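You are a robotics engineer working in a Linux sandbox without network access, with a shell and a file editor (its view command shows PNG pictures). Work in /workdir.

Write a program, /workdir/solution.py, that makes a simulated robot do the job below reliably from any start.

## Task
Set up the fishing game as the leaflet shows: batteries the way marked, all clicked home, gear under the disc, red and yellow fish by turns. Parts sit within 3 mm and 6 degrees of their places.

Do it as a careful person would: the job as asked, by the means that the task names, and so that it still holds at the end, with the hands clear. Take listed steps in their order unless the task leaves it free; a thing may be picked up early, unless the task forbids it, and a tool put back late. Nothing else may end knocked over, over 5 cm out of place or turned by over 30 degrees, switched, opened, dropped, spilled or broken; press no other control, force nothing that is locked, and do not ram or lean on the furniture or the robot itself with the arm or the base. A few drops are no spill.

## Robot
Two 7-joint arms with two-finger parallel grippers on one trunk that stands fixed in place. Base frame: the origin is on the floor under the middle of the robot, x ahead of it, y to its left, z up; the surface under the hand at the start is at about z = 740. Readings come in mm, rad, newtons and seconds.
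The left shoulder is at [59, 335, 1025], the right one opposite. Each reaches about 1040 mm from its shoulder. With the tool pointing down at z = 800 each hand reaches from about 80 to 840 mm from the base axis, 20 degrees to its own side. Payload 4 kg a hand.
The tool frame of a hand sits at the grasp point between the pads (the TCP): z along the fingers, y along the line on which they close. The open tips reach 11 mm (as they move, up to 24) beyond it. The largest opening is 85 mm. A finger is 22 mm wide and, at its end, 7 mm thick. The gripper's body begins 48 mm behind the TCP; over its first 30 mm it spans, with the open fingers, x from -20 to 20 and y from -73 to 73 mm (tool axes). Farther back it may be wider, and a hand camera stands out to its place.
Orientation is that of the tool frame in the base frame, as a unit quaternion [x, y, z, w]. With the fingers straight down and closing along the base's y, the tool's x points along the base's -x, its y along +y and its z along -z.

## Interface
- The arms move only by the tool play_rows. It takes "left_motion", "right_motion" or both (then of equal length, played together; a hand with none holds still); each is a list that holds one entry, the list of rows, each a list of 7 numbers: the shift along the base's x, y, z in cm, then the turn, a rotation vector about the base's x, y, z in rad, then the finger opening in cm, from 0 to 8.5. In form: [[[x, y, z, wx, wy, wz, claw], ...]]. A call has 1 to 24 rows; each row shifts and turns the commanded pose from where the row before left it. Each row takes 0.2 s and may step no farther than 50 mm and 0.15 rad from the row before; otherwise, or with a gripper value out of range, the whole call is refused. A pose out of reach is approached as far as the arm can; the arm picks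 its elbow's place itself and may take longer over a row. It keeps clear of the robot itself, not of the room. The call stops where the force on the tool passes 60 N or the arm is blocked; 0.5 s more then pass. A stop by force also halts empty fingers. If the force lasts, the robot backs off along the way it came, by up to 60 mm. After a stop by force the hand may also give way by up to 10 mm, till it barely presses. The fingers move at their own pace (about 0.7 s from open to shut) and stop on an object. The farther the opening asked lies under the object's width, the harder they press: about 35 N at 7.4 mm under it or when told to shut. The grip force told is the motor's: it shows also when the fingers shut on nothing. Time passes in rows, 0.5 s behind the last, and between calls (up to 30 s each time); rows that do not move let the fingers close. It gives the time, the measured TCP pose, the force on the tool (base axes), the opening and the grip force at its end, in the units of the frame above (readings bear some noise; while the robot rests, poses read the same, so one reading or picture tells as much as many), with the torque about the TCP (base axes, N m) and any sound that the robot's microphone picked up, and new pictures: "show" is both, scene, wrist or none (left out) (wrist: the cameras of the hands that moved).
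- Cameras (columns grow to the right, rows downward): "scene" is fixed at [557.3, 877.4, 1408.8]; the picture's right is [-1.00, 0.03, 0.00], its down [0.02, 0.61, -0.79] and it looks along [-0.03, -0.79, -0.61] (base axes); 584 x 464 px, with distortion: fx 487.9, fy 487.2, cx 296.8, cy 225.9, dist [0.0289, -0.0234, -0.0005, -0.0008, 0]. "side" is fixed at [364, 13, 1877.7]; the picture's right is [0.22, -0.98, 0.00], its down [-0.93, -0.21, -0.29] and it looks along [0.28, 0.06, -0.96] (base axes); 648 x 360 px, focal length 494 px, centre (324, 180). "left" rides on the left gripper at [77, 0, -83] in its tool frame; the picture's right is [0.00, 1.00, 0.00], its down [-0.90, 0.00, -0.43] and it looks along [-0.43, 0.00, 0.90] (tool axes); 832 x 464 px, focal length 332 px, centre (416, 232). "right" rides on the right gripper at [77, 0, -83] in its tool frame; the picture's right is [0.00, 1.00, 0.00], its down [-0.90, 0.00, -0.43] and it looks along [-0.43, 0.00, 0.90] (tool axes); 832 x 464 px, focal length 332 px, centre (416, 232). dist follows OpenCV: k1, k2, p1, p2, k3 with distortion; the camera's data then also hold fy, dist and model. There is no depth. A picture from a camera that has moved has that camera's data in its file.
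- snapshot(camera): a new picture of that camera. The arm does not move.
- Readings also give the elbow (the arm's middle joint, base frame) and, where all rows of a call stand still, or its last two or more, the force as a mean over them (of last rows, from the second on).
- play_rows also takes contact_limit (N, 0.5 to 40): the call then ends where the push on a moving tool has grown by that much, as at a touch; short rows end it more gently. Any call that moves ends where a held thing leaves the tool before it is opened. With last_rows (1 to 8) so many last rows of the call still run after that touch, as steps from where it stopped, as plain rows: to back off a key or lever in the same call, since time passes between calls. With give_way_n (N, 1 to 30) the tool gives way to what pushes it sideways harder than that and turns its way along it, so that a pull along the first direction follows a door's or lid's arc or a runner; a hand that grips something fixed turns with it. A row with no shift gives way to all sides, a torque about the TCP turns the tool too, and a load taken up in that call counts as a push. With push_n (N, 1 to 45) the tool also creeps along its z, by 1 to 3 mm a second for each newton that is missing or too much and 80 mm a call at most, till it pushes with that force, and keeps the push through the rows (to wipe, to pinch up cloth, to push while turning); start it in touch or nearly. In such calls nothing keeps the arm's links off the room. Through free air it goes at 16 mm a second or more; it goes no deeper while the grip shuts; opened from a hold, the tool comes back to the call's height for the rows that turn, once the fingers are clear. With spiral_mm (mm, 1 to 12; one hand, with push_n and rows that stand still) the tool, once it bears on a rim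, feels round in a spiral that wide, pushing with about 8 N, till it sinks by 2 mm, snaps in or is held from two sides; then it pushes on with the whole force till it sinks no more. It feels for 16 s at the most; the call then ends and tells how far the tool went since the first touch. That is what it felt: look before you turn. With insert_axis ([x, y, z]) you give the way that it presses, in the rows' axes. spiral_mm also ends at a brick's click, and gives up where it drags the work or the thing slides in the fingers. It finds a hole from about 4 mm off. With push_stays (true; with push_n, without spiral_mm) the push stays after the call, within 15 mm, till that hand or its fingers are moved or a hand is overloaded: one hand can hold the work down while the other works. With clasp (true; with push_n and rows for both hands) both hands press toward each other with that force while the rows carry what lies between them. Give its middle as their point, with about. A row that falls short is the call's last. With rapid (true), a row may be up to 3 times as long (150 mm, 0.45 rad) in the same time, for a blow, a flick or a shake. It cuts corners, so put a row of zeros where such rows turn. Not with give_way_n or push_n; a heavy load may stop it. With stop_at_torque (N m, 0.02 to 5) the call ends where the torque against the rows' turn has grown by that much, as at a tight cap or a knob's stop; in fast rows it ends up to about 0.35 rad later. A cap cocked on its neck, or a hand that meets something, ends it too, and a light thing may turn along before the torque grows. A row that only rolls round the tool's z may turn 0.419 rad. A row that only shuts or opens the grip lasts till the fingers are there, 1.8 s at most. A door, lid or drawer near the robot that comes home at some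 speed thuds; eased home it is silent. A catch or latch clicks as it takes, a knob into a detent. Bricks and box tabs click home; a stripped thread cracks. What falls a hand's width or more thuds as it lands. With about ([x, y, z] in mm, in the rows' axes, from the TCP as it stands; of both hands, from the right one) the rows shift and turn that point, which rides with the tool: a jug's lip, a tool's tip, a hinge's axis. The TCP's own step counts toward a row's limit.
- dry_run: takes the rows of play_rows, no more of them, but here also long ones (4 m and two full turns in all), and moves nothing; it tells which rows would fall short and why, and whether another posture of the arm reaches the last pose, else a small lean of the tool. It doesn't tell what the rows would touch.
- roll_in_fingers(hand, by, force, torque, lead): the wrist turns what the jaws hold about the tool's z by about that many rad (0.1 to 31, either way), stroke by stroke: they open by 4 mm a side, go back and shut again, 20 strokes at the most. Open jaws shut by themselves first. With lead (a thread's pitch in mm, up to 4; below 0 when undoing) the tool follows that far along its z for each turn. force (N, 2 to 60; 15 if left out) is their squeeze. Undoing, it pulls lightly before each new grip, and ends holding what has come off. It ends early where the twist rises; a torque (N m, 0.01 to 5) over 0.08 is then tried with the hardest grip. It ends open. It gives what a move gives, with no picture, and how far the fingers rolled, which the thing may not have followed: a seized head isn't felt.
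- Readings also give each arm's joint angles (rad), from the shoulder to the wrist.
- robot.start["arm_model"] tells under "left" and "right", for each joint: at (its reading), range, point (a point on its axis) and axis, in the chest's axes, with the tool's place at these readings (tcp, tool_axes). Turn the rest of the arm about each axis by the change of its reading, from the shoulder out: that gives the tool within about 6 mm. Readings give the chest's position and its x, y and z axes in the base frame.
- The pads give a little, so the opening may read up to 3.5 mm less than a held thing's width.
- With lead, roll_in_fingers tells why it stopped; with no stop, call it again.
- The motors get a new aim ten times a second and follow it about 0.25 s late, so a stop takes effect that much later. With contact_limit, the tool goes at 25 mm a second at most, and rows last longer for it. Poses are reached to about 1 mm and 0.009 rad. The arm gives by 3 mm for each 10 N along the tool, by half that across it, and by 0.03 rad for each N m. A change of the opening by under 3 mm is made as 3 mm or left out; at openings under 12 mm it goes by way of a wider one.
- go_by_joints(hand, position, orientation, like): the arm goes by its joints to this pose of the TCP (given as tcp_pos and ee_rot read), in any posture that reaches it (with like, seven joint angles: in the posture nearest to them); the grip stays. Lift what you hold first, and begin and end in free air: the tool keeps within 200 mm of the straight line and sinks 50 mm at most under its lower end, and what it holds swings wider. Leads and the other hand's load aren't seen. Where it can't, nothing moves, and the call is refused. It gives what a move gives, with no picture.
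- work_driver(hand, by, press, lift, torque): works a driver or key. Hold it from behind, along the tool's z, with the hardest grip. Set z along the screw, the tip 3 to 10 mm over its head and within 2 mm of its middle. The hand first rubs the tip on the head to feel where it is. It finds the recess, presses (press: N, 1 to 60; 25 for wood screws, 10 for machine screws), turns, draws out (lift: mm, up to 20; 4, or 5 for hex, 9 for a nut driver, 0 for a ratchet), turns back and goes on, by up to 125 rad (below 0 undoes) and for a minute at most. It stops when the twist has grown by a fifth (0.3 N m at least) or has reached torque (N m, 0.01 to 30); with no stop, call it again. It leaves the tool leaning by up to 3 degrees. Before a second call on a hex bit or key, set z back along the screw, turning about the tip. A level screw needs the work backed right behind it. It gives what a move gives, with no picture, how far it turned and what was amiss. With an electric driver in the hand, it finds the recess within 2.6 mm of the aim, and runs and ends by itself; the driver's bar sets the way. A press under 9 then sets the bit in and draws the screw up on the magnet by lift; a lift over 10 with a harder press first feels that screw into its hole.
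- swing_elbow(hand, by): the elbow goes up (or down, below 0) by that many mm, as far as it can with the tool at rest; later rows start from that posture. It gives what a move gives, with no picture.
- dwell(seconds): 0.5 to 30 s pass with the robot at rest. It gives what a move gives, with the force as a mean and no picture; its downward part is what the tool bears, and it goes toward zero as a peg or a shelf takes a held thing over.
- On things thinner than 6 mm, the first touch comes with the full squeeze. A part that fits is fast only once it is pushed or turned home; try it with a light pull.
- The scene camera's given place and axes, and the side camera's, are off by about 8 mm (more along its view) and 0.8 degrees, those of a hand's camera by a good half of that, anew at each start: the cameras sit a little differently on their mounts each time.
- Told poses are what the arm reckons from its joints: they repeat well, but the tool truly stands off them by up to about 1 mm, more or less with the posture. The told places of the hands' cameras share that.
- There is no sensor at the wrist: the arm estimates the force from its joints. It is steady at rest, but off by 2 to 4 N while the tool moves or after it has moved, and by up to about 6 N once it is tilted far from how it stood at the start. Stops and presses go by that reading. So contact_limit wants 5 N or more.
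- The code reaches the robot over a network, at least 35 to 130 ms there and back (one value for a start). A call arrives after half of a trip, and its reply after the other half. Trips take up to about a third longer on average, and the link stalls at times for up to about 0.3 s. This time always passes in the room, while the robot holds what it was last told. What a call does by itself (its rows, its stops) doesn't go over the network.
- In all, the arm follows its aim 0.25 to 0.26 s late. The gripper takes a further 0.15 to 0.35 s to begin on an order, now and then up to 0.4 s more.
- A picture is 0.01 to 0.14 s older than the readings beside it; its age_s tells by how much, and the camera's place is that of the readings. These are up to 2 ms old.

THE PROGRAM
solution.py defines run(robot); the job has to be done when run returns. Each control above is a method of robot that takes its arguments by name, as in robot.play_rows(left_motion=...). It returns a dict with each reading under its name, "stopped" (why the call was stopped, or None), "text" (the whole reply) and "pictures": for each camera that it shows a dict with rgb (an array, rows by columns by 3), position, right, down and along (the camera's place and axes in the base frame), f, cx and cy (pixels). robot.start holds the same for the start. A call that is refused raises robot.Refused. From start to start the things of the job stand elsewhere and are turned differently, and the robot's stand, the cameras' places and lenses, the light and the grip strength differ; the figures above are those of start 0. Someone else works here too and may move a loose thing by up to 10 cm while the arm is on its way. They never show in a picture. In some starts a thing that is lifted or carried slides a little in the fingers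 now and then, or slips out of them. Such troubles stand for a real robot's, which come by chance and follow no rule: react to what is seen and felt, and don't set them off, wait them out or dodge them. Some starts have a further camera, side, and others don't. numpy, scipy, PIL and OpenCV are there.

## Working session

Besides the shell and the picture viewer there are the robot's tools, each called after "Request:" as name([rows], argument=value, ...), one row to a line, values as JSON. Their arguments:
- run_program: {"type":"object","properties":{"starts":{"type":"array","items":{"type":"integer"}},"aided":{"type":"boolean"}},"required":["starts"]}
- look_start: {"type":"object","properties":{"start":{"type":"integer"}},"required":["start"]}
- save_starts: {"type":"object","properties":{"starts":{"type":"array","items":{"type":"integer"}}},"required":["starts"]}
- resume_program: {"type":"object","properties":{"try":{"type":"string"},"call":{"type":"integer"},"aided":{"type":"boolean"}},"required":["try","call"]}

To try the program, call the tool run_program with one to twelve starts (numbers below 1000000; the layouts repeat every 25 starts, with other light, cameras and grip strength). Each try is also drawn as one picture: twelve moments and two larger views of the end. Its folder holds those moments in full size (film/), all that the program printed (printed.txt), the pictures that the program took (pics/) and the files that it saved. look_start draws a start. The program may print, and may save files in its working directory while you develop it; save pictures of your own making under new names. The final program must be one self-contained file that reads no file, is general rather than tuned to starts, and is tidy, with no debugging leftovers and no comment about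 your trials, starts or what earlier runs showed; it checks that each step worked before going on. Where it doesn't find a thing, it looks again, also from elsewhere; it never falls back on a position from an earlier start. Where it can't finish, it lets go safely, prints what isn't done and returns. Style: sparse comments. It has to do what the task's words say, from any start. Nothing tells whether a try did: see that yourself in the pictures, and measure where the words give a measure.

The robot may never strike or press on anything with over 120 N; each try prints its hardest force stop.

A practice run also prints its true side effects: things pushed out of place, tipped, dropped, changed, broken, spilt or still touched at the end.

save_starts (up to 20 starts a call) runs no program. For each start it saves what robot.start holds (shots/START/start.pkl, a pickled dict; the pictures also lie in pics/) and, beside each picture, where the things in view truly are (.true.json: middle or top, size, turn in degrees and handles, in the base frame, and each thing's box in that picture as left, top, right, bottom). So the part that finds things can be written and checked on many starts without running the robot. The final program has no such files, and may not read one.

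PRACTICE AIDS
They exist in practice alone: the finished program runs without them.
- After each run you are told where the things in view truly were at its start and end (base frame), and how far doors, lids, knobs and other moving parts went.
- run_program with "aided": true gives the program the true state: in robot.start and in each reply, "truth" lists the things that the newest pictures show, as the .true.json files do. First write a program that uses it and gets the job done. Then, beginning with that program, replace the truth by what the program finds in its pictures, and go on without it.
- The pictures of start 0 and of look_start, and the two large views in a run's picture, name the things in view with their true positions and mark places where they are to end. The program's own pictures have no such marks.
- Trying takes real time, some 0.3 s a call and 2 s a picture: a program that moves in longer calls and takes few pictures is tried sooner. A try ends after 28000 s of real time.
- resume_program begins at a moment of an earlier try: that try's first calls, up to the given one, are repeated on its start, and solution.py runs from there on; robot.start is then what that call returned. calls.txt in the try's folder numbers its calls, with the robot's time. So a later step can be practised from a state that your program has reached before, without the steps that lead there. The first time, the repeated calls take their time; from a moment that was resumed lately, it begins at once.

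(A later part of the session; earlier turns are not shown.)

```bash
cd /workdir && cat src/10_geometry.py src/20_parts.py src/30_vision.py
```

```text
"""Sets up the fishing game. Lengths are in mm and angles in degrees; poses are 4 x 4 matrices."""
from contextlib import suppress
from copy import copy
from dataclasses import dataclass, field
from functools import lru_cache

import cv2
import numpy as np
from scipy.spatial import ConvexHull
from scipy.spatial.transform import Rotation

TABLE = 740.0
X, Y, Z = np.eye(3)


# ---------------------------------------------------------------- geometry

def frame(position=(0, 0, 0), axes=np.eye(3)):
    pose = np.eye(4)
    pose[:3, :3], pose[:3, 3] = axes, position
    return pose


def turn(vector):
    return Rotation.from_rotvec(np.radians(vector)).as_matrix()


def turn_of(axes):
    return np.degrees(Rotation.from_matrix(axes).as_rotvec())


def flat(x, y, z, yaw=0.0):
    return frame((x, y, z), turn(Z * yaw))


def inverse(pose):
    return frame(-pose[:3, 3] @ pose[:3, :3], pose[:3, :3].T)


def apply(pose, points):
    return np.asarray(points, float) @ pose[:3, :3].T + pose[:3, 3]


def shifted(pose, by):
    return frame(pose[:3, 3] + by, pose[:3, :3])


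def turned_about(pose, vector, point):
    axes = turn(vector)
    return frame(point - axes @ point, axes) @ pose


def norm(vector):
    return np.linalg.norm(vector, axis=-1)


def unit(vector):
    return vector / (norm(vector) + 1e-12)


def wrap(angle, period=360):
    return (angle + period / 2) % period - period / 2


def heading(vector):
    return np.degrees(np.arctan2(vector[1], vector[0]))


def angle_between(a, b):
    return np.degrees(np.arccos(np.clip(unit(a) @ unit(b), -1, 1)))


def angle_about(a, b, axis):
    return np.degrees(np.arctan2(np.cross(a, b) @ axis, a @ b))


def swing(a, b):
    """The shortest turn vector that takes direction a to direction b."""
    return unit(np.cross(a, b)) * angle_between(a, b)


def polar(radius, angle):
    return radius * np.array([np.cos(np.radians(angle)), np.sin(np.radians(angle))])


def pointing_down(position, yaw):
    """A tool pose whose camera looks toward the heading yaw."""
    return frame(position, turn(Z * yaw) @ np.diag([-1.0, 1, -1]))


def nudged(pose, change, point):
    """The pose turned about a point and shifted; change holds the shift, then the turn."""
    return shifted(turned_about(pose, change[3:], point), change[:3])


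def spaced(start, end, step):
    return np.linspace(start, end, int(np.ceil(np.max(np.abs(np.subtract(end, start))) / step)) + 1)


def circle(radius, z, at=(0, 0), step=2):
    angles = np.linspace(0, 360, int(2 * np.pi * radius / step) + 8, endpoint=False)
    return np.c_[at + polar(radius, angles).T, np.full(len(angles), z)]


def lathe(profile, at=(0, 0), step=2):
    """Points on the surface that a profile of (radius, z) pairs sweeps about the z axis."""
    return np.vstack([circle(*ring, at, step) for a, b in zip(profile, profile[1:])
                      for ring in spaced(a, b, step)])


def box(x0, x1, y0, y1, z0, z1, step=2):
    """Points on the faces of a box."""
    grid = np.stack(np.meshgrid(spaced(x0, x1, step), spaced(y0, y1, step), spaced(z0, z1, step)), -1)
    grid = grid.reshape(-1, 3)
    return grid[((grid == [x0, y0, z0]) | (grid == [x1, y1, z1])).any(1)]


# ---------------------------------------------------------------- shapes

WOOD, PALE, BLACK, RED, PINK, YELLOW, GREEN, TEAL, BLUE, HOLE, ANY = (1 << bit for bit in range(11))
UPRIGHT, ON_SIDE, ON_EDGE, UPSIDE_DOWN = (turn(v) for v in (0 * X, 90 * Y, -90 * X, 180 * X))


def paleness(rgb):
    return rgb.min(-1) / (rgb.max(-1) + 1e-3)


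def greyness(rgb):
    return np.clip(paleness(rgb), 0.66, 0.8) * 5


def darkness(rgb):
    return -np.log(rgb.mean(-1) + 0.03)


@dataclass(eq=False)
class Kind:
    """Convex pieces with their tones, in the order in which they cover each other from above.

    Patches are pieces that show without a sharp outline. Marks are points at which a cue is
    high; they tell the turn about z where the outline does not. Grips are (point, closing
    directions or None for any across z, width, how far the tips reach past the point, cost).
    """
    name: str
    count: int
    tone: int
    pieces: list
    rests: tuple = (UPRIGHT,)
    round: bool = True
    period: float = 360
    patches: tuple = ()
    marks: np.ndarray = None
    cue: object = darkness
    grips: tuple = ()

    def __post_init__(self):
        self.skin = np.vstack([points for points, _ in [*self.pieces, *self.patches]])
        self.pieces, self.patches = ([(corners(points), tone) for points, tone in group]
                                     for group in (self.pieces, self.patches))
        self.hull = corners(self.skin)
        self.middle = (self.hull.min(0) + self.hull.max(0)) / 2 * (Z if self.round else 1)
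        self.radius = norm(self.hull - self.middle).max()
        self.spins = wrap(np.arange(0, self.period, 1.5 if self.round else 180), self.period)

    def resting(self, axes, place, floor):
        """The pose with these axes whose middle is over the place and whose foot is on the floor."""
        x, y = place[:2] - (axes @ self.middle)[:2]
        return frame((x, y, floor - (self.hull @ axes[2]).min()), axes)


def corners(points):
    return points[ConvexHull(points if np.ptp(points[:, 2]) else points[:, :2]).vertices]


def fish(colour, tone, sheen):
    body = lathe([(0, 0), (10.5, 0), (11.1, 4), (11.7, 10), (12, 18), (12, 26), (10.7, 33), (8.5, 38), (7, 40), (0, 40)])
    eyes = [(*polar(11.6, angle + aside), 30.5) for angle in (-125, -55) for aside in range(-15, 16, 5)]
    return Kind(f"{colour} fish", 3, tone, [(body, tone | sheen), (circle(6.6, 39.9), HOLE)], (UPRIGHT, turn(88 * Y)),
                marks=np.array(eyes), cue=paleness, grips=[((0, 0, 24), None, 24, 6, 0)])


SOCKETS = [(146, 64), (146, -64)]
TUBES = [(-28, 51), (28, 51)]
POCKETS = [polar(54, angle) for angle in range(0, 360, 60)]
REEL = lathe([(0, 2.5), (9, 2.5), (9, 10.5), (0, 10.5)]) @ turn(90 * X).T + 75 * Z
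BASE = Kind("base", 1, BLUE, [
    (np.vstack([box(80.3, 171.7, -79.7, 79.7, 14, 19), box(81.2, 170.8, -78.8, 78.8, 20, 20)]), BLUE),
    (lathe([(81.9, 14), (81.9, 46), (80.3, 48), (77, 48)]), BLUE),
    (box(97, 167, -35, 35, 20, 20), ANY),
    *[(box(x, x + 4.3, -31.5, 31.5, 20, 44), ANY) for x in (102, 157.7)],
    *[(box(102, 162, y - 1.5, y + 1.5, 20, 36), ANY) for y in (-30, 0, 30)],
    *[(lathe([(10.9, 20), (10.9, 50), (7, 50)], at), BLUE) for at in SOCKETS],
    (lathe([(11, 20), (11, 32), (5, 32)]), ANY), (circle(11, 32), PALE),
    (lathe([(5, 32), (5, 70), (3.2, 73), (0, 73)]), ANY), (box(55, 61, -3, 3, 20, 31), ANY)],
    round=False, patches=[(box(-98, 182, -95, 95, 0, 14, 3), WOOD), (lathe([(0, 20), (77, 20)]), BLUE),
                          (box(106, 158, -28, 28, 20, 20), PALE)])
HOLDER = Kind("holder", 1, WOOD, [
    (box(-45, 45, -70, 70, 0, 10), WOOD), *[(lathe([(10, 10), (10, 40), (8, 40)], at), ANY) for at in TUBES]],
    round=False, marks=np.vstack([circle(radius, 40, at) for at in TUBES for radius in (2, 6)]))
LEAFLET = Kind("leaflet", 1, PALE, [(box(0, 300, -212, 212, 0, 2) @ turn(-55 * Y).T, ANY)], round=False)
BATTERY = Kind("battery", 2, RED, [
    (lathe([(0, -24), (12.8, -24), (12.8, 9)]), BLACK), (lathe([(12.8, 9), (12.8, 24), (0, 24)]), RED | PINK)],
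    (ON_SIDE, UPRIGHT), grips=[((0, 0, 0), None, 25.6, 4, 0), ((0, 0, 1), [Z, -Z], 50, 6, 3)])
COVER = Kind("cover", 1, YELLOW, [
    (box(-32.8, 32.8, -35, 35, 0, 23), YELLOW | WOOD), (box(-32.8, 32.8, -35, 35, 21, 23), YELLOW),
    (box(-15.5, 15.5, -7, 7, 23, 36), YELLOW)],
    (UPRIGHT, ON_SIDE, ON_EDGE, UPSIDE_DOWN), round=False, period=180,
    grips=[((0, 0, 30), [Y, -Y], 14, 4.5, 0), ((0, 0, 14), [X, -X], 65.6, 8, 2), ((0, 0, 14), [Y, -Y], 70, 8, 2)])
GEAR = Kind("gear", 1, PALE, [
    (lathe([(0, 0), (13.5, 0), (13.5, 11), (0, 11)]), ANY), (circle(12.9, 11), PALE),
    (box(-3.25, 3.25, -3.25, 3.25, 11, 11), HOLE)],
    period=90, marks=box(-2.8, 2.8, -2.8, 2.8, 11, 11, 1), grips=[((0, 0, 7), None, 26.7, 4, 0)])
DISC = Kind("disc", 1, TEAL, [
    (lathe([(0, 8.5), (75, 8.5), (75, 27), (17, 27)]), TEAL), *[(circle(13, 27, at), HOLE) for at in POCKETS],
    (lathe([(17, 27), (17, 41), (0, 41)]), TEAL), (circle(5.3, 41), HOLE)],
    period=60, marks=np.vstack([circle(11, 27, at, 8) for at in POCKETS]), grips=[((0, 0, 35), None, 34, 5.5, 0)],
    patches=[(lathe([(75, 0), (75, 8.5)]), GREEN)])
CAP = Kind("hub cap", 1, PINK, [
    (lathe([(0, 0), (14.8, 0), (14.8, 12.5), (7, 15)]), PINK), (lathe([(6.4, 15), (6.4, 17.5), (0, 18)]), YELLOW)],
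    (UPRIGHT, ON_SIDE, UPSIDE_DOWN), grips=[((0, 0, 7), None, 29.7, 4, 0)])
ROD = Kind("rod", 2, GREEN, [
    (lathe([(0, 0), (5.9, 0), (5.9, 62), (3.35, 66)]), GREEN), (lathe([(3.35, 66), (2.3, 140), (0, 140)]), GREEN),
    (REEL, ANY), (lathe([(3.5, 98), (3.5, 109)], (5, 0)), ANY)],
    (UPRIGHT, ON_EDGE), marks=REEL[::5], cue=greyness,
    grips=[((0, 0, 128), None, 5.4, 14, 0), ((0, 0, 42), None, 11.8, 4, 2)])
RED_FISH, YELLOW_FISH = fish("red", RED, PINK), fish("yellow", YELLOW, GREEN)
FLOORS = [BASE, DISC, HOLDER, COVER]
KINDS = [DISC, HOLDER, COVER, BATTERY, CAP, RED_FISH, YELLOW_FISH, ROD, GEAR]


def tip_reach(width):
    return np.sqrt(57.15 ** 2 - (width / 2 - 5.3) ** 2) - 32.7


def both_sides(pieces):
    return [points * (1, side, 1) for points in pieces for side in (1, -1)]


def pads(width):
    y, z = width / 2, tip_reach(width)
    return both_sides([np.vstack([box(-11, 11, y, y + 6.1, z - 37.5, z - 3.5, 4),
                                  box(-8.2, 8.2, y, y + 6.1, z, z, 3)])])


@lru_cache(200)
def fingers(width):
    y, z = width / 2, tip_reach(width)
    link = np.vstack([box(-14, 14, y + 14, y + 24, z - 50, z - 48, 7), box(-14, 14, 30, 73, -75, -75, 10)])
    return pads(width) + both_sides([box(-8, 8, y + 5, y + 13, z - 42, z - 7, 4),
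                                     box(-12, 12, y, y + 15, z - 70, z - 37, 6), link])


PALM = box(-22, 22, -40, 40, -100, -50, 10)
WRIST = np.vstack([box(-20, 20, -70, 70, -100, -48, 10), box(65, 100, -20, 20, -115, -77, 10),
                   box(-62, -37, -18, 18, -122, -78, 10), box(35, 80, -46, 46, -185, -120, 10),
                   lathe([(38, -85), (38, -135), (46, -140), (46, -355)], step=14)])


# ---------------------------------------------------------------- pictures

FOCAL, CENTRE, SHAPE = 331.5, np.array([415.5, 231.5]), (464, 832)
TABLE_COLOUR = 0.55 * np.array([1.14, 1, 0.76], np.float32)


def sample(image, uv):
    spots = uv.reshape(len(uv), -1, 2).astype(np.float32)
    return cv2.remap(image, spots, None, cv2.INTER_LINEAR).reshape(uv.shape[:-1] + image.shape[2:])


def grown(mask, pixels):
    return cv2.dilate(np.uint8(mask > 0), np.ones((2 * pixels + 1,) * 2, np.uint8)) > 0


def fill(canvas, uv, value):
    hull = cv2.convexHull(np.round(16 * np.clip(uv, -9000, 9000)).astype(np.int32))
    cv2.fillConvexPoly(canvas, hull, int(value), shift=4)


def balanced(rgb):
    """Evens out the drift of the table's tint across a picture, and the picture's brightness."""
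    shade = np.log(cv2.resize(rgb, None, fx=1 / 8, fy=1 / 8, interpolation=cv2.INTER_AREA) / TABLE_COLOUR)
    tint = shade - shade[..., 1:2]
    table = (shade[..., 1] > -0.9) & (abs(tint @ (1, 0, 0.3)) < 0.05) & (abs(tint[..., 2] + 0.02) < 0.11)
    mean = cv2.GaussianBlur(np.dstack([tint * table[..., None], table]), (0, 0), 7)
    level = shade[..., 1][table].sum() / (table.sum() + 300)
    return rgb * cv2.resize(np.exp(-mean[..., :3] / (mean[..., 3:] + 0.05) - float(level)), SHAPE[::-1])


class Camera:
    def __init__(self):
        self.mount = frame((76.9, 0, -83), turn(-25.49 * Y) @ turn(90 * Z))
        self.gain, self.calibrated = None, False


class View:
    """A hand camera's picture, balanced on the table's colour and sorted into tones."""

    def __init__(self, camera, rgb, tool, width):
        self.camera, self.tool, self.width, self.depth = camera, tool, width, {}
        self.clear = ~grown(self.paint([(points, ANY) for points in fingers(width) + [PALM]], tool), 2)
        rgb = rgb + np.float32(0.5)
        if camera.gain is None:
            uv = self.project(box(280, 800, -550, 450, TABLE, TABLE, 10))
            colours = sample(rgb, uv[sample(self.clear.astype(np.float32), uv) == 1])
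            tints = np.log(colours / colours[:, 1:2])
            typical = colours[norm(tints - np.median(tints, 0)) < 0.12]
            camera.gain = TABLE_COLOUR / typical.mean(0)
        self.rgb = balanced(rgb * camera.gain)
        hue, vivid, value = cv2.split(cv2.cvtColor(cv2.GaussianBlur(self.rgb, (0, 0), 0.7), cv2.COLOR_RGB2HSV))
        hue = (hue + 90) % 360 - 90

        def band(low, high, least):
            return (hue > low) & (hue <= high) & (vivid > least)
        rules = {RED: band(-3, 18, 0.55), PINK: band(-40, 0, 0.3) | band(0, 10, 0.3) & (vivid < 0.6),
                 YELLOW: band(38, 68, 0.63) | band(50, 68, 0.42) | band(45, 68, 0.4) & (value > 0.6),
                 GREEN: band(68, 150, 0.33), TEAL: band(150, 201, 0.2), BLUE: band(201, 245, 0.33),
                 BLACK: (value < 0.3) & (vivid < 0.33) | (value < 0.5) & (vivid < 0.2),
                 PALE: (value > 0.25) & (vivid < 0.24), WOOD: band(18, 35, 0.39)}
        self.tones = sum(np.uint16(tone) * rule for tone, rule in rules.items())

    @property
    def pose(self):
        return self.tool @ self.camera.mount

    def project(self, points, pose=None):
        seen = apply(inverse(self.pose if pose is None else pose), points)
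        return seen[..., :2] / np.maximum(seen[..., 2:], 5) * FOCAL + CENTRE

    def ground(self, uv, z):
        """Where the rays of these pixels meet the height z."""
        slopes = (np.asarray(uv) - CENTRE) / FOCAL
        rays = slopes @ self.pose[:3, :2].T + self.pose[:3, 2]
        return self.pose[:3, 3] + rays * (z - self.pose[2, 3]) / np.minimum(rays[..., 2:], -0.01)

    def paint(self, pieces, pose, corner=(0, 0), scale=1, shape=SHAPE):
        canvas = np.zeros(shape, np.uint16)
        from_below = (self.pose[:3, 3] - pose[:3, 3]) @ pose[:3, 2] < 0
        for points, tone in pieces[::-1 if from_below else 1]:
            fill(canvas, (self.project(apply(pose, points)) - corner) * scale, tone)
        return canvas

    def depths(self, points):
        """A coarse depth picture of the points."""
        depth = np.full(np.floor_divide(SHAPE, 4), 9999, np.float32)
        cells = (self.project(points) // 4).astype(int)[:, ::-1]
        inside = ((cells >= 0) & (cells < depth.shape)).all(1)
        np.minimum.at(depth, tuple(cells[inside].T), norm(points[inside] - self.pose[:3, 3]).astype(np.float32))
        return cv2.erode(depth, np.ones((3, 3), np.uint8))

    def outline(self, pieces, pose, clear):
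        """Points of the pieces that lie on a visible edge, with their pixels, normals and tones."""
        found = []
        for points, tone in pieces:
            if tone == ANY:
                continue
            uv = self.project(apply(pose, points))
            order = cv2.convexHull(uv.astype(np.float32), returnPoints=False)[:, 0]
            order = np.r_[order, order[0]]
            sides = np.diff(uv[order], axis=0)
            lengths = np.r_[0, np.cumsum(norm(sides))]
            along = np.arange(1, lengths[-1], np.clip(lengths[-1] / 150, 1.5, 20))
            side = sides[np.searchsorted(lengths, along) - 1]
            spots = np.column_stack([np.interp(along, lengths, values) for values in points[order].T])
            found.append(np.c_[spots, side[:, ::-1] * (1, -1) / norm(side)[:, None], np.full(len(side), tone)])
        points, normals, tones = np.split(np.vstack(found), [3, 5], axis=1)
        uv = self.project(apply(pose, points))
        across = np.round(uv[:, None] + normals[:, None] * np.array([-1.5, 2, 4])[:, None])
        same = sample(self.paint(pieces, pose), across) == tones
        keep = (same == (True, False, False)).all(1) & sample(clear.astype(np.uint8), across).all(1)
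        return points[keep], uv[keep], normals[keep], tones[keep].astype(int)

    def edges(self, pieces, pose, clear, reach):
        """The outline's points that have an edge within reach, those edges, and their share."""
        points, uv, normals, tones = self.outline(pieces, pose, clear)
        if not len(points):
            return points, uv, normals, 0

        def across(steps):
            return uv[:, None] + normals[:, None] * steps[:, None]
        steps = np.arange(-reach - 3, reach + 3.1, 0.5)
        shades = np.log(sample(self.rgb, across(steps)) + 0.06)
        own = np.where(tones == HOLE, -4 * shades.mean(2), sample(self.tones, np.round(across(steps))) & tones > 0)
        drop = cv2.filter2D(own, -1, -np.sign(np.arange(-6.0, 7))[None] / 6)
        drop /= np.maximum(drop.max(1, keepdims=True), 1)
        sharp = norm(cv2.filter2D(shades, -1, np.array([[-1, -2, -2, 0, 2, 2, 1]]) / 5))
        hidden = cv2.dilate(1 - sample(clear.astype(np.uint8), np.round(across(steps))), np.ones((1, 9), np.uint8))
        peaks = (sharp == cv2.dilate(sharp, np.ones((1, 7), np.uint8))) & (hidden == 0)
        scores = (peaks * np.minimum(sharp / 0.15, 1) * (0.4 + 0.6 * drop))[:, 6:-6]
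        rows, shifts = np.arange(len(uv)), np.mgrid[-reach:reach + 1, -reach:reach + 1].reshape(2, -1)
        moves = normals @ shifts[:, norm(shifts.T) <= reach]
        support = cv2.GaussianBlur(scores, (9, 1), 1.6)[rows[:, None], np.round(2 * (moves + reach)).astype(int)]
        agreed = moves[:, np.argmax(support.sum(0) * (1 - abs(moves).max(0) / (5 * reach))), None]
        best = np.argmax(scores ** 2 / (1 + ((steps[6:-6] - agreed) / (0.2 * reach + 0.5)) ** 2), 1)
        found = scores[rows, best] > 0.25
        before, at, after = (sharp[rows, best + k] for k in (5, 6, 7))
        uv = uv + normals * (steps[6 + best] + (after - before) / (8 * at - 4 * (after + before) + 1e-6))[:, None]
        return points[found], uv[found], normals[found], np.clip(2 * scores[rows, best] - 0.5, 0, 1).mean()


def fit(sights, poses_for, spread, reaches, start=0):
    """The changes, each within about its spread, that lay outlines on the pictures' edges.

    Sights are (view, pieces, clear pixels, weight); poses_for(changes) gives a pose for each.
    """
    spread = np.asarray(spread, float)
    change = np.zeros(len(spread)) + start
    for reach in reaches:
        edges = [view.edges(pieces, pose, clear, reach)
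                 for (view, pieces, clear, _), pose in zip(sights, poses_for(change))]
        trust = np.concatenate([np.full(len(found[0]), 75 * sight[3] / max(len(found[0]), 30))
                                for sight, found in zip(sights, edges)])

        def gaps(trial):
            return np.concatenate([((sight[0].project(apply(pose, points)) - uv) * normals).sum(1)
                                   for sight, pose, (points, uv, normals, _) in zip(sights, poses_for(trial), edges)])
        gap = gaps(change)
        slopes = np.column_stack([(gaps(change + step) - gap) / 0.01 for step in 0.01 * np.eye(len(spread))])
        step = np.zeros(len(spread))
        for softness in (2, 3, 5, 5):
            weighted = slopes.T * trust / (1 + ((gap + slopes @ step) * softness / reach) ** 2)
            step = -np.linalg.solve(weighted @ slopes + np.diag(spread ** -2), weighted @ gap + change / spread ** 2)
        change += step
    return change


def likeness(view, kind, pose, tones, clear, slack=0.0):
    """How well the picture shows the kind within slack mm of the pose: the match, the part in sight, the pose."""
    middle = apply(pose, kind.middle)
    uv = view.project(apply(pose, kind.hull))
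    low, high = np.maximum(uv.min(0), -300), np.minimum(uv.max(0), np.add(SHAPE[::-1], 300))
    if (high - low < 4).any():
        return 0, 0, pose
    scale = min(1, (120 if kind.radius > 45 else 40) / np.sqrt(np.prod(high - low)))
    play = int(np.ceil(slack * scale * FOCAL / norm(middle - view.pose[:3, 3])))
    rim = 10 if kind.radius > 100 else 3
    corner, size = np.floor(low) - rim / scale, ((high - low) * scale).astype(int) + 2 * rim + 2
    model = view.paint(kind.pieces, pose, corner, scale, size[::-1])
    shrink = np.c_[scale * np.eye(2), play - scale * corner]
    tones, clear = (cv2.warpAffine(image.astype(np.uint16), shrink, size + 2 * play, flags=cv2.INTER_NEAREST)
                    for image in (tones, clear))

    def overlap(image, stencil):
        return cv2.matchTemplate((image * clear).astype(np.float32), stencil.astype(np.float32), cv2.TM_CCORR)
    own = {tone for _, tone in kind.pieces if tone < HOLE}
    body = (model > 0) & (model < HOLE)
    in_sight = overlap(1, body)
    spill = overlap(tones & int(np.bitwise_or.reduce([*own])) > 0, grown(model, rim) & (model == 0))
    hits = sum(overlap(tones & tone > 0, model == tone) for tone in own)
    match = hits / (np.maximum(in_sight, 0.3 * body.sum()) + spill + 1)
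    row, column = np.unravel_index(match.argmax(), match.shape)
    place = view.ground(view.project(middle) + (np.array([column, row]) - play) / scale, middle[2])
    return match[row, column], in_sight[row, column] / (body.sum() + 1), shifted(pose, place - middle)
```

```bash
cd /workdir && cat src/35_scene.py
```

```text
# ---------------------------------------------------------------- the things on the table

def on_table(points):
    x, y = points[..., 0], points[..., 1]
    return (x > 220) & (x < 1060) & (y > -740) & (y < 620)


class Relief:
    """A height map of some things."""

    def __init__(self, things):
        self.maps = {0: np.full((650, 900), TABLE, np.float32)}
        for thing in things:
            points = apply(thing.pose, thing.kind.skin)
            np.maximum.at(self.maps[0], self.cells(points), points[:, 2].astype(np.float32))
        self.maps[0] = cv2.morphologyEx(self.maps[0], cv2.MORPH_CLOSE, np.ones((3, 3), np.uint8))

    def cells(self, points):
        return tuple(np.clip((points[:, :2] + (0, 900)) // 2, 0, (649, 899)).astype(int).T)

    def heights(self, points, margin=0):
        if margin not in self.maps:
            disc = cv2.getStructuringElement(cv2.MORPH_ELLIPSE, (margin // 2 * 2 + 1,) * 2)
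            self.maps[margin] = cv2.dilate(self.maps[0], disc)
        return self.maps[margin][self.cells(points)]

    def gap(self, points):
        """How high the lowest of the points are above what is under them."""
        foot = points[:, 2].min()
        return foot - float(np.median(self.heights(points[points[:, 2] < foot + 1])))

    def overlap(self, points, margin):
        """How far the points must rise to be clear of all that comes within margin of them sideways."""
        return float((self.heights(points, margin) - points[:, 2]).max())


@dataclass(eq=False)
class Thing:
    """A thing with its pose, which is relative to its carrier once it is seated on one."""
    kind: Kind
    place: np.ndarray
    carrier: object = None
    sights: list = field(default_factory=list)
    votes: np.ndarray = 0
    view: View = None

    @property
    def pose(self):
        return self.carrier.pose @ self.place if self.carrier else self.place

    @pose.setter
    def pose(self, pose):
        self.place = inverse(self.carrier.pose) @ pose if self.carrier else pose

    @property
    def middle(self):
        return apply(self.pose, self.kind.middle)

    def attach(self, carrier):
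        pose, self.carrier = self.pose, carrier
        self.pose, self.sights, self.votes = pose, [], self.votes / 5

    def refit(self, sights, spread, reaches=(6, 3, 2), axes=UPRIGHT):
        """Fits the pose; spread says how far it may shift along and turn about the axes."""
        pose, middle = self.pose, self.middle

        def changed(change):
            return nudged(pose, (change.reshape(2, 3) @ axes.T).ravel(), middle)
        change = fit(sights, lambda trial: [changed(trial)] * len(sights), spread, reaches)
        self.pose = changed(change)
        return change

    def spin(self, view, clear):
        """Turns the thing about its z to where its marks have shown best."""
        kind = self.kind
        marks = kind.marks @ turn(kind.spins[:, None] * Z).transpose(0, 2, 1)
        uv = view.project(apply(self.pose, marks))
        cue, seen = kind.cue(sample(view.rgb, uv)), sample(clear.astype(np.float32), uv)
        eye = apply(inverse(self.pose), view.pose[:3, 3]) - kind.marks.mean(0)
        if kind.cue is paleness:
            seen = seen * np.clip(5 * (marks * (1, 1, 0.08) / 12) @ unit(eye) - 0.5, 0, 1)
        if seen.max() > 0.5:
            self.votes = self.votes + (seen * (cue - np.median(cue[seen > 0.5]) - 0.1)).sum(1) / norm(eye) ** 3
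            best = self.votes.argmax()
            self.place, self.votes = self.place @ flat(0, 0, 0, kind.spins[best]), np.roll(self.votes, -best)


def blobs(mask):
    """Pixel count and middle of each patch, largest first."""
    solid = cv2.morphologyEx(mask.astype(np.uint8), cv2.MORPH_OPEN, np.ones((3, 3), np.uint8))
    _, _, stats, middles = cv2.connectedComponentsWithStats(solid)
    return sorted(zip(stats[1:, cv2.CC_STAT_AREA], middles[1:]), key=lambda blob: -blob[0])[:12]


def best_pose(view, kind, uv, floor, tones, clear):
    """The resting pose near a pixel that matches the picture best, and its match."""
    def tried(pose, slack, yaw=0):
        pose = turned_about(pose, Z * yaw, apply(pose, kind.middle))
        match, seen, pose = likeness(view, kind, pose, tones, clear, slack * kind.radius + 4)
        return match + 0.15 * (seen - 1), pose

    def best(options, count):
        return sorted(options, key=first, reverse=True)[:count]
    results = []
    for rest in kind.rests:
        place = view.ground(uv, apply(kind.resting(rest, 0 * X, floor), kind.middle)[2])
        sweeps = [range(0, 360, 15), [0], [-10, -5, 0, 5, 10], [-2, 0, 2]]
        if kind.round and abs(rest[2, 2]) > 0.9:
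            sweeps = [[0]] * 4
        options = [(0, kind.resting(rest, place, floor))]
        for yaws, slack, count in zip(sweeps, (0.6, 0.2, 0.1, 0.05), (8, 2, 1, 1)):
            options = best([tried(pose, slack, yaw) for _, pose in options for yaw in yaws], count)
        results.append((options[0][0] - 0.06 * (rest is not kind.rests[0]), options[0][1]))
    return best(results, 1)[0]


def first(pair):
    return pair[0]


def rough_base(view, kind, clear):
    spots = [uv for area, uv in blobs(grown((view.tones & BLUE > 0) & clear, 1))[:3]
             if area > 1500 and on_table(view.ground(uv, TABLE))]
    return max((best_pose(view, kind, uv, TABLE, view.tones, clear) for uv in spots), key=first, default=(0, None))


def shows_bore(view, pose):
    bore, face = (sample(view.rgb, view.project(apply(pose, points))).mean()
                  for points in (box(-2, 2, -2, 2, 11, 11), circle(8, 11)))
    return bore < 0.75 * face


def find_leaflet(views):
    """Seen from above, the leaflet's foot is a long pale strip at the same place in all views."""
    x, y = np.mgrid[650:1050:3, -500:500:3]
    grid = np.dstack([x, y, np.full(x.shape, TABLE)])
    total, count = 0.0067, 0.01
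    for view in views:
        colours, clear = (sample(image, view.project(grid)) for image in (view.rgb, view.clear.astype(np.float32)))
        total, count = total + clear * np.clip(colours[..., 2] / (colours[..., 0] + 1e-3), 0.66, 0.8), count + clear
    results = []
    for yaw in range(-20, 21):
        back, side = np.tensordot(turn(-yaw * Z)[:2, :2], np.mgrid[-99:100:3, -240:241:3], 1)
        paper = (back > 0) & (back < 15) & (abs(side) < 210)
        around = (abs(back) < 15) & (abs(side) < 235) & ~paper
        step = cv2.filter2D(total / count, -1, paper / paper.sum() - around / around.sum())
        results.append((step.max(), flat(*grid.reshape(-1, 3)[step.argmax()], yaw)))
    step, pose = max(results, key=first)
    return [Thing(LEAFLET, pose)] if step > 0.035 else []


def calibrate(camera, views, base):
    """Corrects the camera's mount by its views of the base and of the finger pads."""
    mount, edge = camera.mount, np.zeros(SHAPE, bool)
    edge[:335] = True
    sights = [(view, BASE.pieces, ~grown(~view.clear, 25), 1) for view in views]
    sights += [(view, [(corners(pad), HOLE) for pad in pads(view.width)], edge, 1 / len(views)) for view in views]

    def poses_for(change):
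        undo = mount @ inverse(mount @ frame(change[:3], turn(change[3:6])))
        moved = base @ flat(change[6], change[7], 0, change[8])
        return ([view.tool @ undo @ inverse(view.tool) @ moved for view in views]
                + [view.tool @ undo for view in views])
    spread = [6, 6, 6, 0.6, 0.6, 0.6, 30, 30, 10]
    change = fit(sights[:len(views)], poses_for, spread, (30, 30, 20, 12, 6, 3))
    change = fit(sights, poses_for, spread, (8, 4, 2), change)
    shares = np.reshape([view.edges(pieces, pose, clear, 2)[3]
                         for (view, pieces, clear, _), pose in zip(sights, poses_for(change))], (2, -1))
    camera.shares = shares
    if shares[0].min() > 0.65 and shares[1].max() > 0.55:
        camera.mount, camera.calibrated = mount @ frame(change[:3], turn(change[3:6])), True


class Scene:
    def __init__(self):
        self.things, self.kept = [], {}
        self.base, self.held = Thing(BASE, np.eye(4)), None
        self.seated = []

    def of(self, *kinds):
        return [thing for thing in self.things if thing.kind in kinds]

    def loose(self, kind):
        return [thing for thing in self.of(kind) if not thing.carrier]

    def relief(self, *without):
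        without += (self.held, *[thing for thing in self.seated if thing.kind is BATTERY])
        return Relief([thing for thing in self.things if thing not in without])

    def in_the_way(self, kind, pose):
        """The loose parts that lie where a thing of this kind is to go."""
        room = Relief([Thing(kind, pose)])
        return [thing for thing in self.things if thing.kind.grips and not thing.carrier
                and room.heights(apply(thing.pose, thing.kind.skin)).max() > TABLE]

    def floors(self, kind):
        """The relief of what a thing of this kind may lie on."""
        things = [thing for thing in self.of(*FLOORS) 
                  if kind.grips and thing.kind is not kind and thing is not self.held]
        key = np.round([thing.pose[:3] * (50, 50, 50, 0.3) for thing in things]).tobytes()
        if key not in self.kept:
            self.kept = {**dict(list(self.kept.items())[-4:]), key: Relief(things)}

    def clear_for(self, view, thing):
        """The pixels at which nothing comes between the camera and the thing."""
        for other in [thing] + self.things:
            if other not in view.depth:
                view.depth[other] = view.depths(apply(other.pose, other.kind.skin))
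        own = np.where(view.depth[thing] < 9999, view.depth[thing], norm(thing.middle - view.pose[:3, 3]))
        nearest = np.min([own] + [view.depth[other] for other in self.things if other is not thing], axis=0)
        return view.clear & (nearest > own - 4).repeat(4, 0).repeat(4, 1)

    def settle(self, thing):
        """Rests a thing squarely on what is under it, if it nearly does."""
        kind, axes = thing.kind, thing.pose[:3, :3]
        ups = [turn(Z * yaw) @ rest[2] for rest in kind.rests
               for yaw in ([heading(axes[2]) - heading(rest[2])] if kind.round else [0, 180])]
        lean = min((swing(axes @ up, Z) for up in ups), key=norm)
        if norm(lean) < (2 if kind is ROD else 9):
            thing.pose = turned_about(thing.pose, lean, thing.middle)
        gap = self.floors(kind).gap(apply(thing.pose, kind.skin))
        if -15 < gap < 5:
            thing.pose = shifted(thing.pose, -gap * Z)

    def follow(self, view, thing):
        """Fits the thing to the picture; false if it is not there, None if the picture cannot tell."""
        kind, clear = thing.kind, self.clear_for(view, thing)
        sight = (view, kind.pieces, clear, 1)
        if kind is BASE or kind is DISC and thing in self.seated:
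            return self.trace(thing, sight)
        match, seen, pose = likeness(view, kind, thing.pose, view.tones, clear, 12)
        if seen < 0.45:
            return None
        if match < (0.8 if kind is DISC else 0.5):
            return None if match > 0.2 and (seen < 0.8 or kind is ROD) and kind is not DISC else False
        distance = norm(view.pose[:3, 3] - thing.middle)
        if thing.view and distance > 280 and seen < 0.7 and kind.grips:
            return None
        if kind is COVER and seen > 0.8:
            other, _, crosswise = likeness(view, kind, pose @ flat(0, 0, 0, 90), view.tones, clear, 4)
            thing.votes += (match - other) * (seen - 0.8) / distance ** 3
            pose, thing.votes = crosswise if thing.votes < 0 else pose, abs(thing.votes)
        fits = []
        for thing.pose in (shifted(pose, thing.middle - apply(pose, kind.middle)), pose):
            thing.refit([sight], (5, 5, 0.1, 0.1, 0.1, 1 if kind.round else 10))
            fits.append((view.edges(kind.pieces, thing.pose, clear, 1)[3], thing.pose))
        thing.pose = pose = max(fits, key=first)[1]
        thing.view = view
        if kind.grips and distance < 280 and seen > 0.7 and not thing.carrier:
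            thing.sights = thing.sights[-2:] + [sight]
            if len(thing.sights) > 1:
                thing.refit(thing.sights, (6, 6, 4, 5, 5, 10))
            if min(old.edges(pieces, thing.pose, free, 2)[3] for old, pieces, free, _ in thing.sights) < 0.4:
                thing.pose, thing.sights = pose, [sight]
        if not thing.carrier:
            self.settle(thing)
        if kind.marks is not None:
            thing.spin(view, clear)
        thing.refit([sight], (5, 5, 0.3, 0.1, 0.1, 10), (4, 2))
        return True

    def trace(self, thing, sight):
        """Follows the base or the disc on it by edges alone, of which a small part is enough."""
        view, pieces, clear, _ = sight
        if len(view.outline(pieces, thing.pose, clear)[0]) < 50:
            return None
        if thing.carrier:
            thing.place = flat(0, 0, thing.place[2, 3], heading(thing.place[:, 0]))
            thing.refit([sight], (0.3, 0.3, 0.01, 0.01, 0.01, 5), (16, 8, 3, 2))
        else:
            thing.place = flat(*thing.place[:2, 3], TABLE, heading(thing.place[:, 0]))
            thing.refit([sight], (3, 3, 0.3, 0.1, 0.1, 2), (10, 5, 3, 2))
        thing.view = view
        points, _, _, share = view.edges(pieces, thing.pose, clear, 2)
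        thing.match = len(points), share
        return bool(share > 0.5)

    def search(self, view, kind, tones, clear):
        for area, uv in blobs((tones & kind.tone > 0) & clear):
            place = view.ground(uv, TABLE + 20)
            size = np.sqrt(area) * apply(inverse(view.pose), place)[2] / FOCAL
            if not on_table(place) or size < 0.3 * np.median(np.ptp(kind.hull, axis=0)):
                continue
            match, pose = best_pose(view, kind, uv, TABLE, tones, clear)
            gap = self.floors(kind).gap(apply(pose, kind.skin))
            if gap < -3 and match > 0.3:
                match, pose = best_pose(view, kind, uv, TABLE - gap, tones, clear)
            thing = Thing(kind, pose)
            if match < 0.5 or not self.follow(view, thing):
                continue
            match, seen, _ = likeness(view, kind, thing.pose, tones, self.clear_for(view, thing) & clear)
            thing.match = match, seen
            if match + 0.15 * (seen - 1) > 0.68 and (kind is not GEAR or shows_bore(view, thing.pose)):
                self.things.append(thing)
                self.explain(view, thing, tones, clear)

    def search_base(self, view):
        """Looks for the base together with the parts that are on it."""
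        parts = [(apply(inverse(self.base.pose) @ thing.pose, points), tone if thing.kind in FLOORS else ANY)
                 for thing in self.seated for points, tone in thing.kind.pieces]
        whole = copy(BASE)
        whole.pieces = BASE.pieces + parts
        clear = view.clear
        if self.held:
            clear = clear & (view.paint(self.held.kind.pieces, self.held.pose) == 0)
        match, pose = rough_base(view, whole, clear)
        if match > 0.65:
            self.base.pose = pose
            self.base.refit([(view, whole.pieces, clear, 1)], (10, 10, 0.1, 0.1, 0.1, 10), (20, 10, 5, 3))
            points, _, _, share = view.edges(whole.pieces, self.base.pose, clear, 3)
            if share > 0.55 and len(points) > 120:
                self.things += [self.base] + self.seated
                self.base.view, view.depth = view, {}

    def search_holder(self, view, tones, clear):
        """Rods that are not known elsewhere count as standing in the holder till it is seen empty."""
        for holder in self.of(HOLDER):
            for at in TUBES:
                rod = Thing(ROD, holder.pose @ flat(*at, 10))
                vacant = all(norm(other.middle - rod.middle) > 25 for other in self.of(ROD))
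                found = vacant and self.follow(view, rod)
                if found or found is None and len(self.of(ROD)) < ROD.count:
                    rod.match = 0
                    self.things.append(rod)
                    self.explain(view, rod, tones, clear)

    def explain(self, view, thing, tones, clear):
        """Takes a known thing out of the picture."""
        pieces = thing.kind.pieces + thing.kind.patches
        for tone in {tone for _, tone in pieces}:
            area = grown(view.paint([piece for piece in pieces if piece[1] == tone], thing.pose), 3)
            if thing.kind in FLOORS:
                tones[area] &= ~np.uint16(tone)
            else:
                clear[area] = False

    def notice(self, view):
        """Brings the list of things up to date with a new picture."""
        if self.base in self.things and self.follow(view, self.base) is False:
            self.things = [thing for thing in self.things if thing not in [self.base] + self.seated]
        if self.base not in self.things:
            self.search_base(view)
        if self.base not in self.things:
            return
        for disc in self.of(DISC):
            if disc in self.seated:
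                self.follow(view, disc)
        for kind in KINDS:
            for thing in self.loose(kind):
                if self.follow(view, thing) is False:
                    self.things.remove(thing)
        tones, clear = view.tones.copy(), view.clear.copy()
        for thing in self.things:
            self.explain(view, thing, tones, clear)
        for kind in KINDS:
            if kind is ROD:
                self.search_holder(view, tones, clear)
            if sum(thing.view is view or bool(thing.carrier) for thing in self.of(kind)) < kind.count:
                self.search(view, kind, tones, clear)
```

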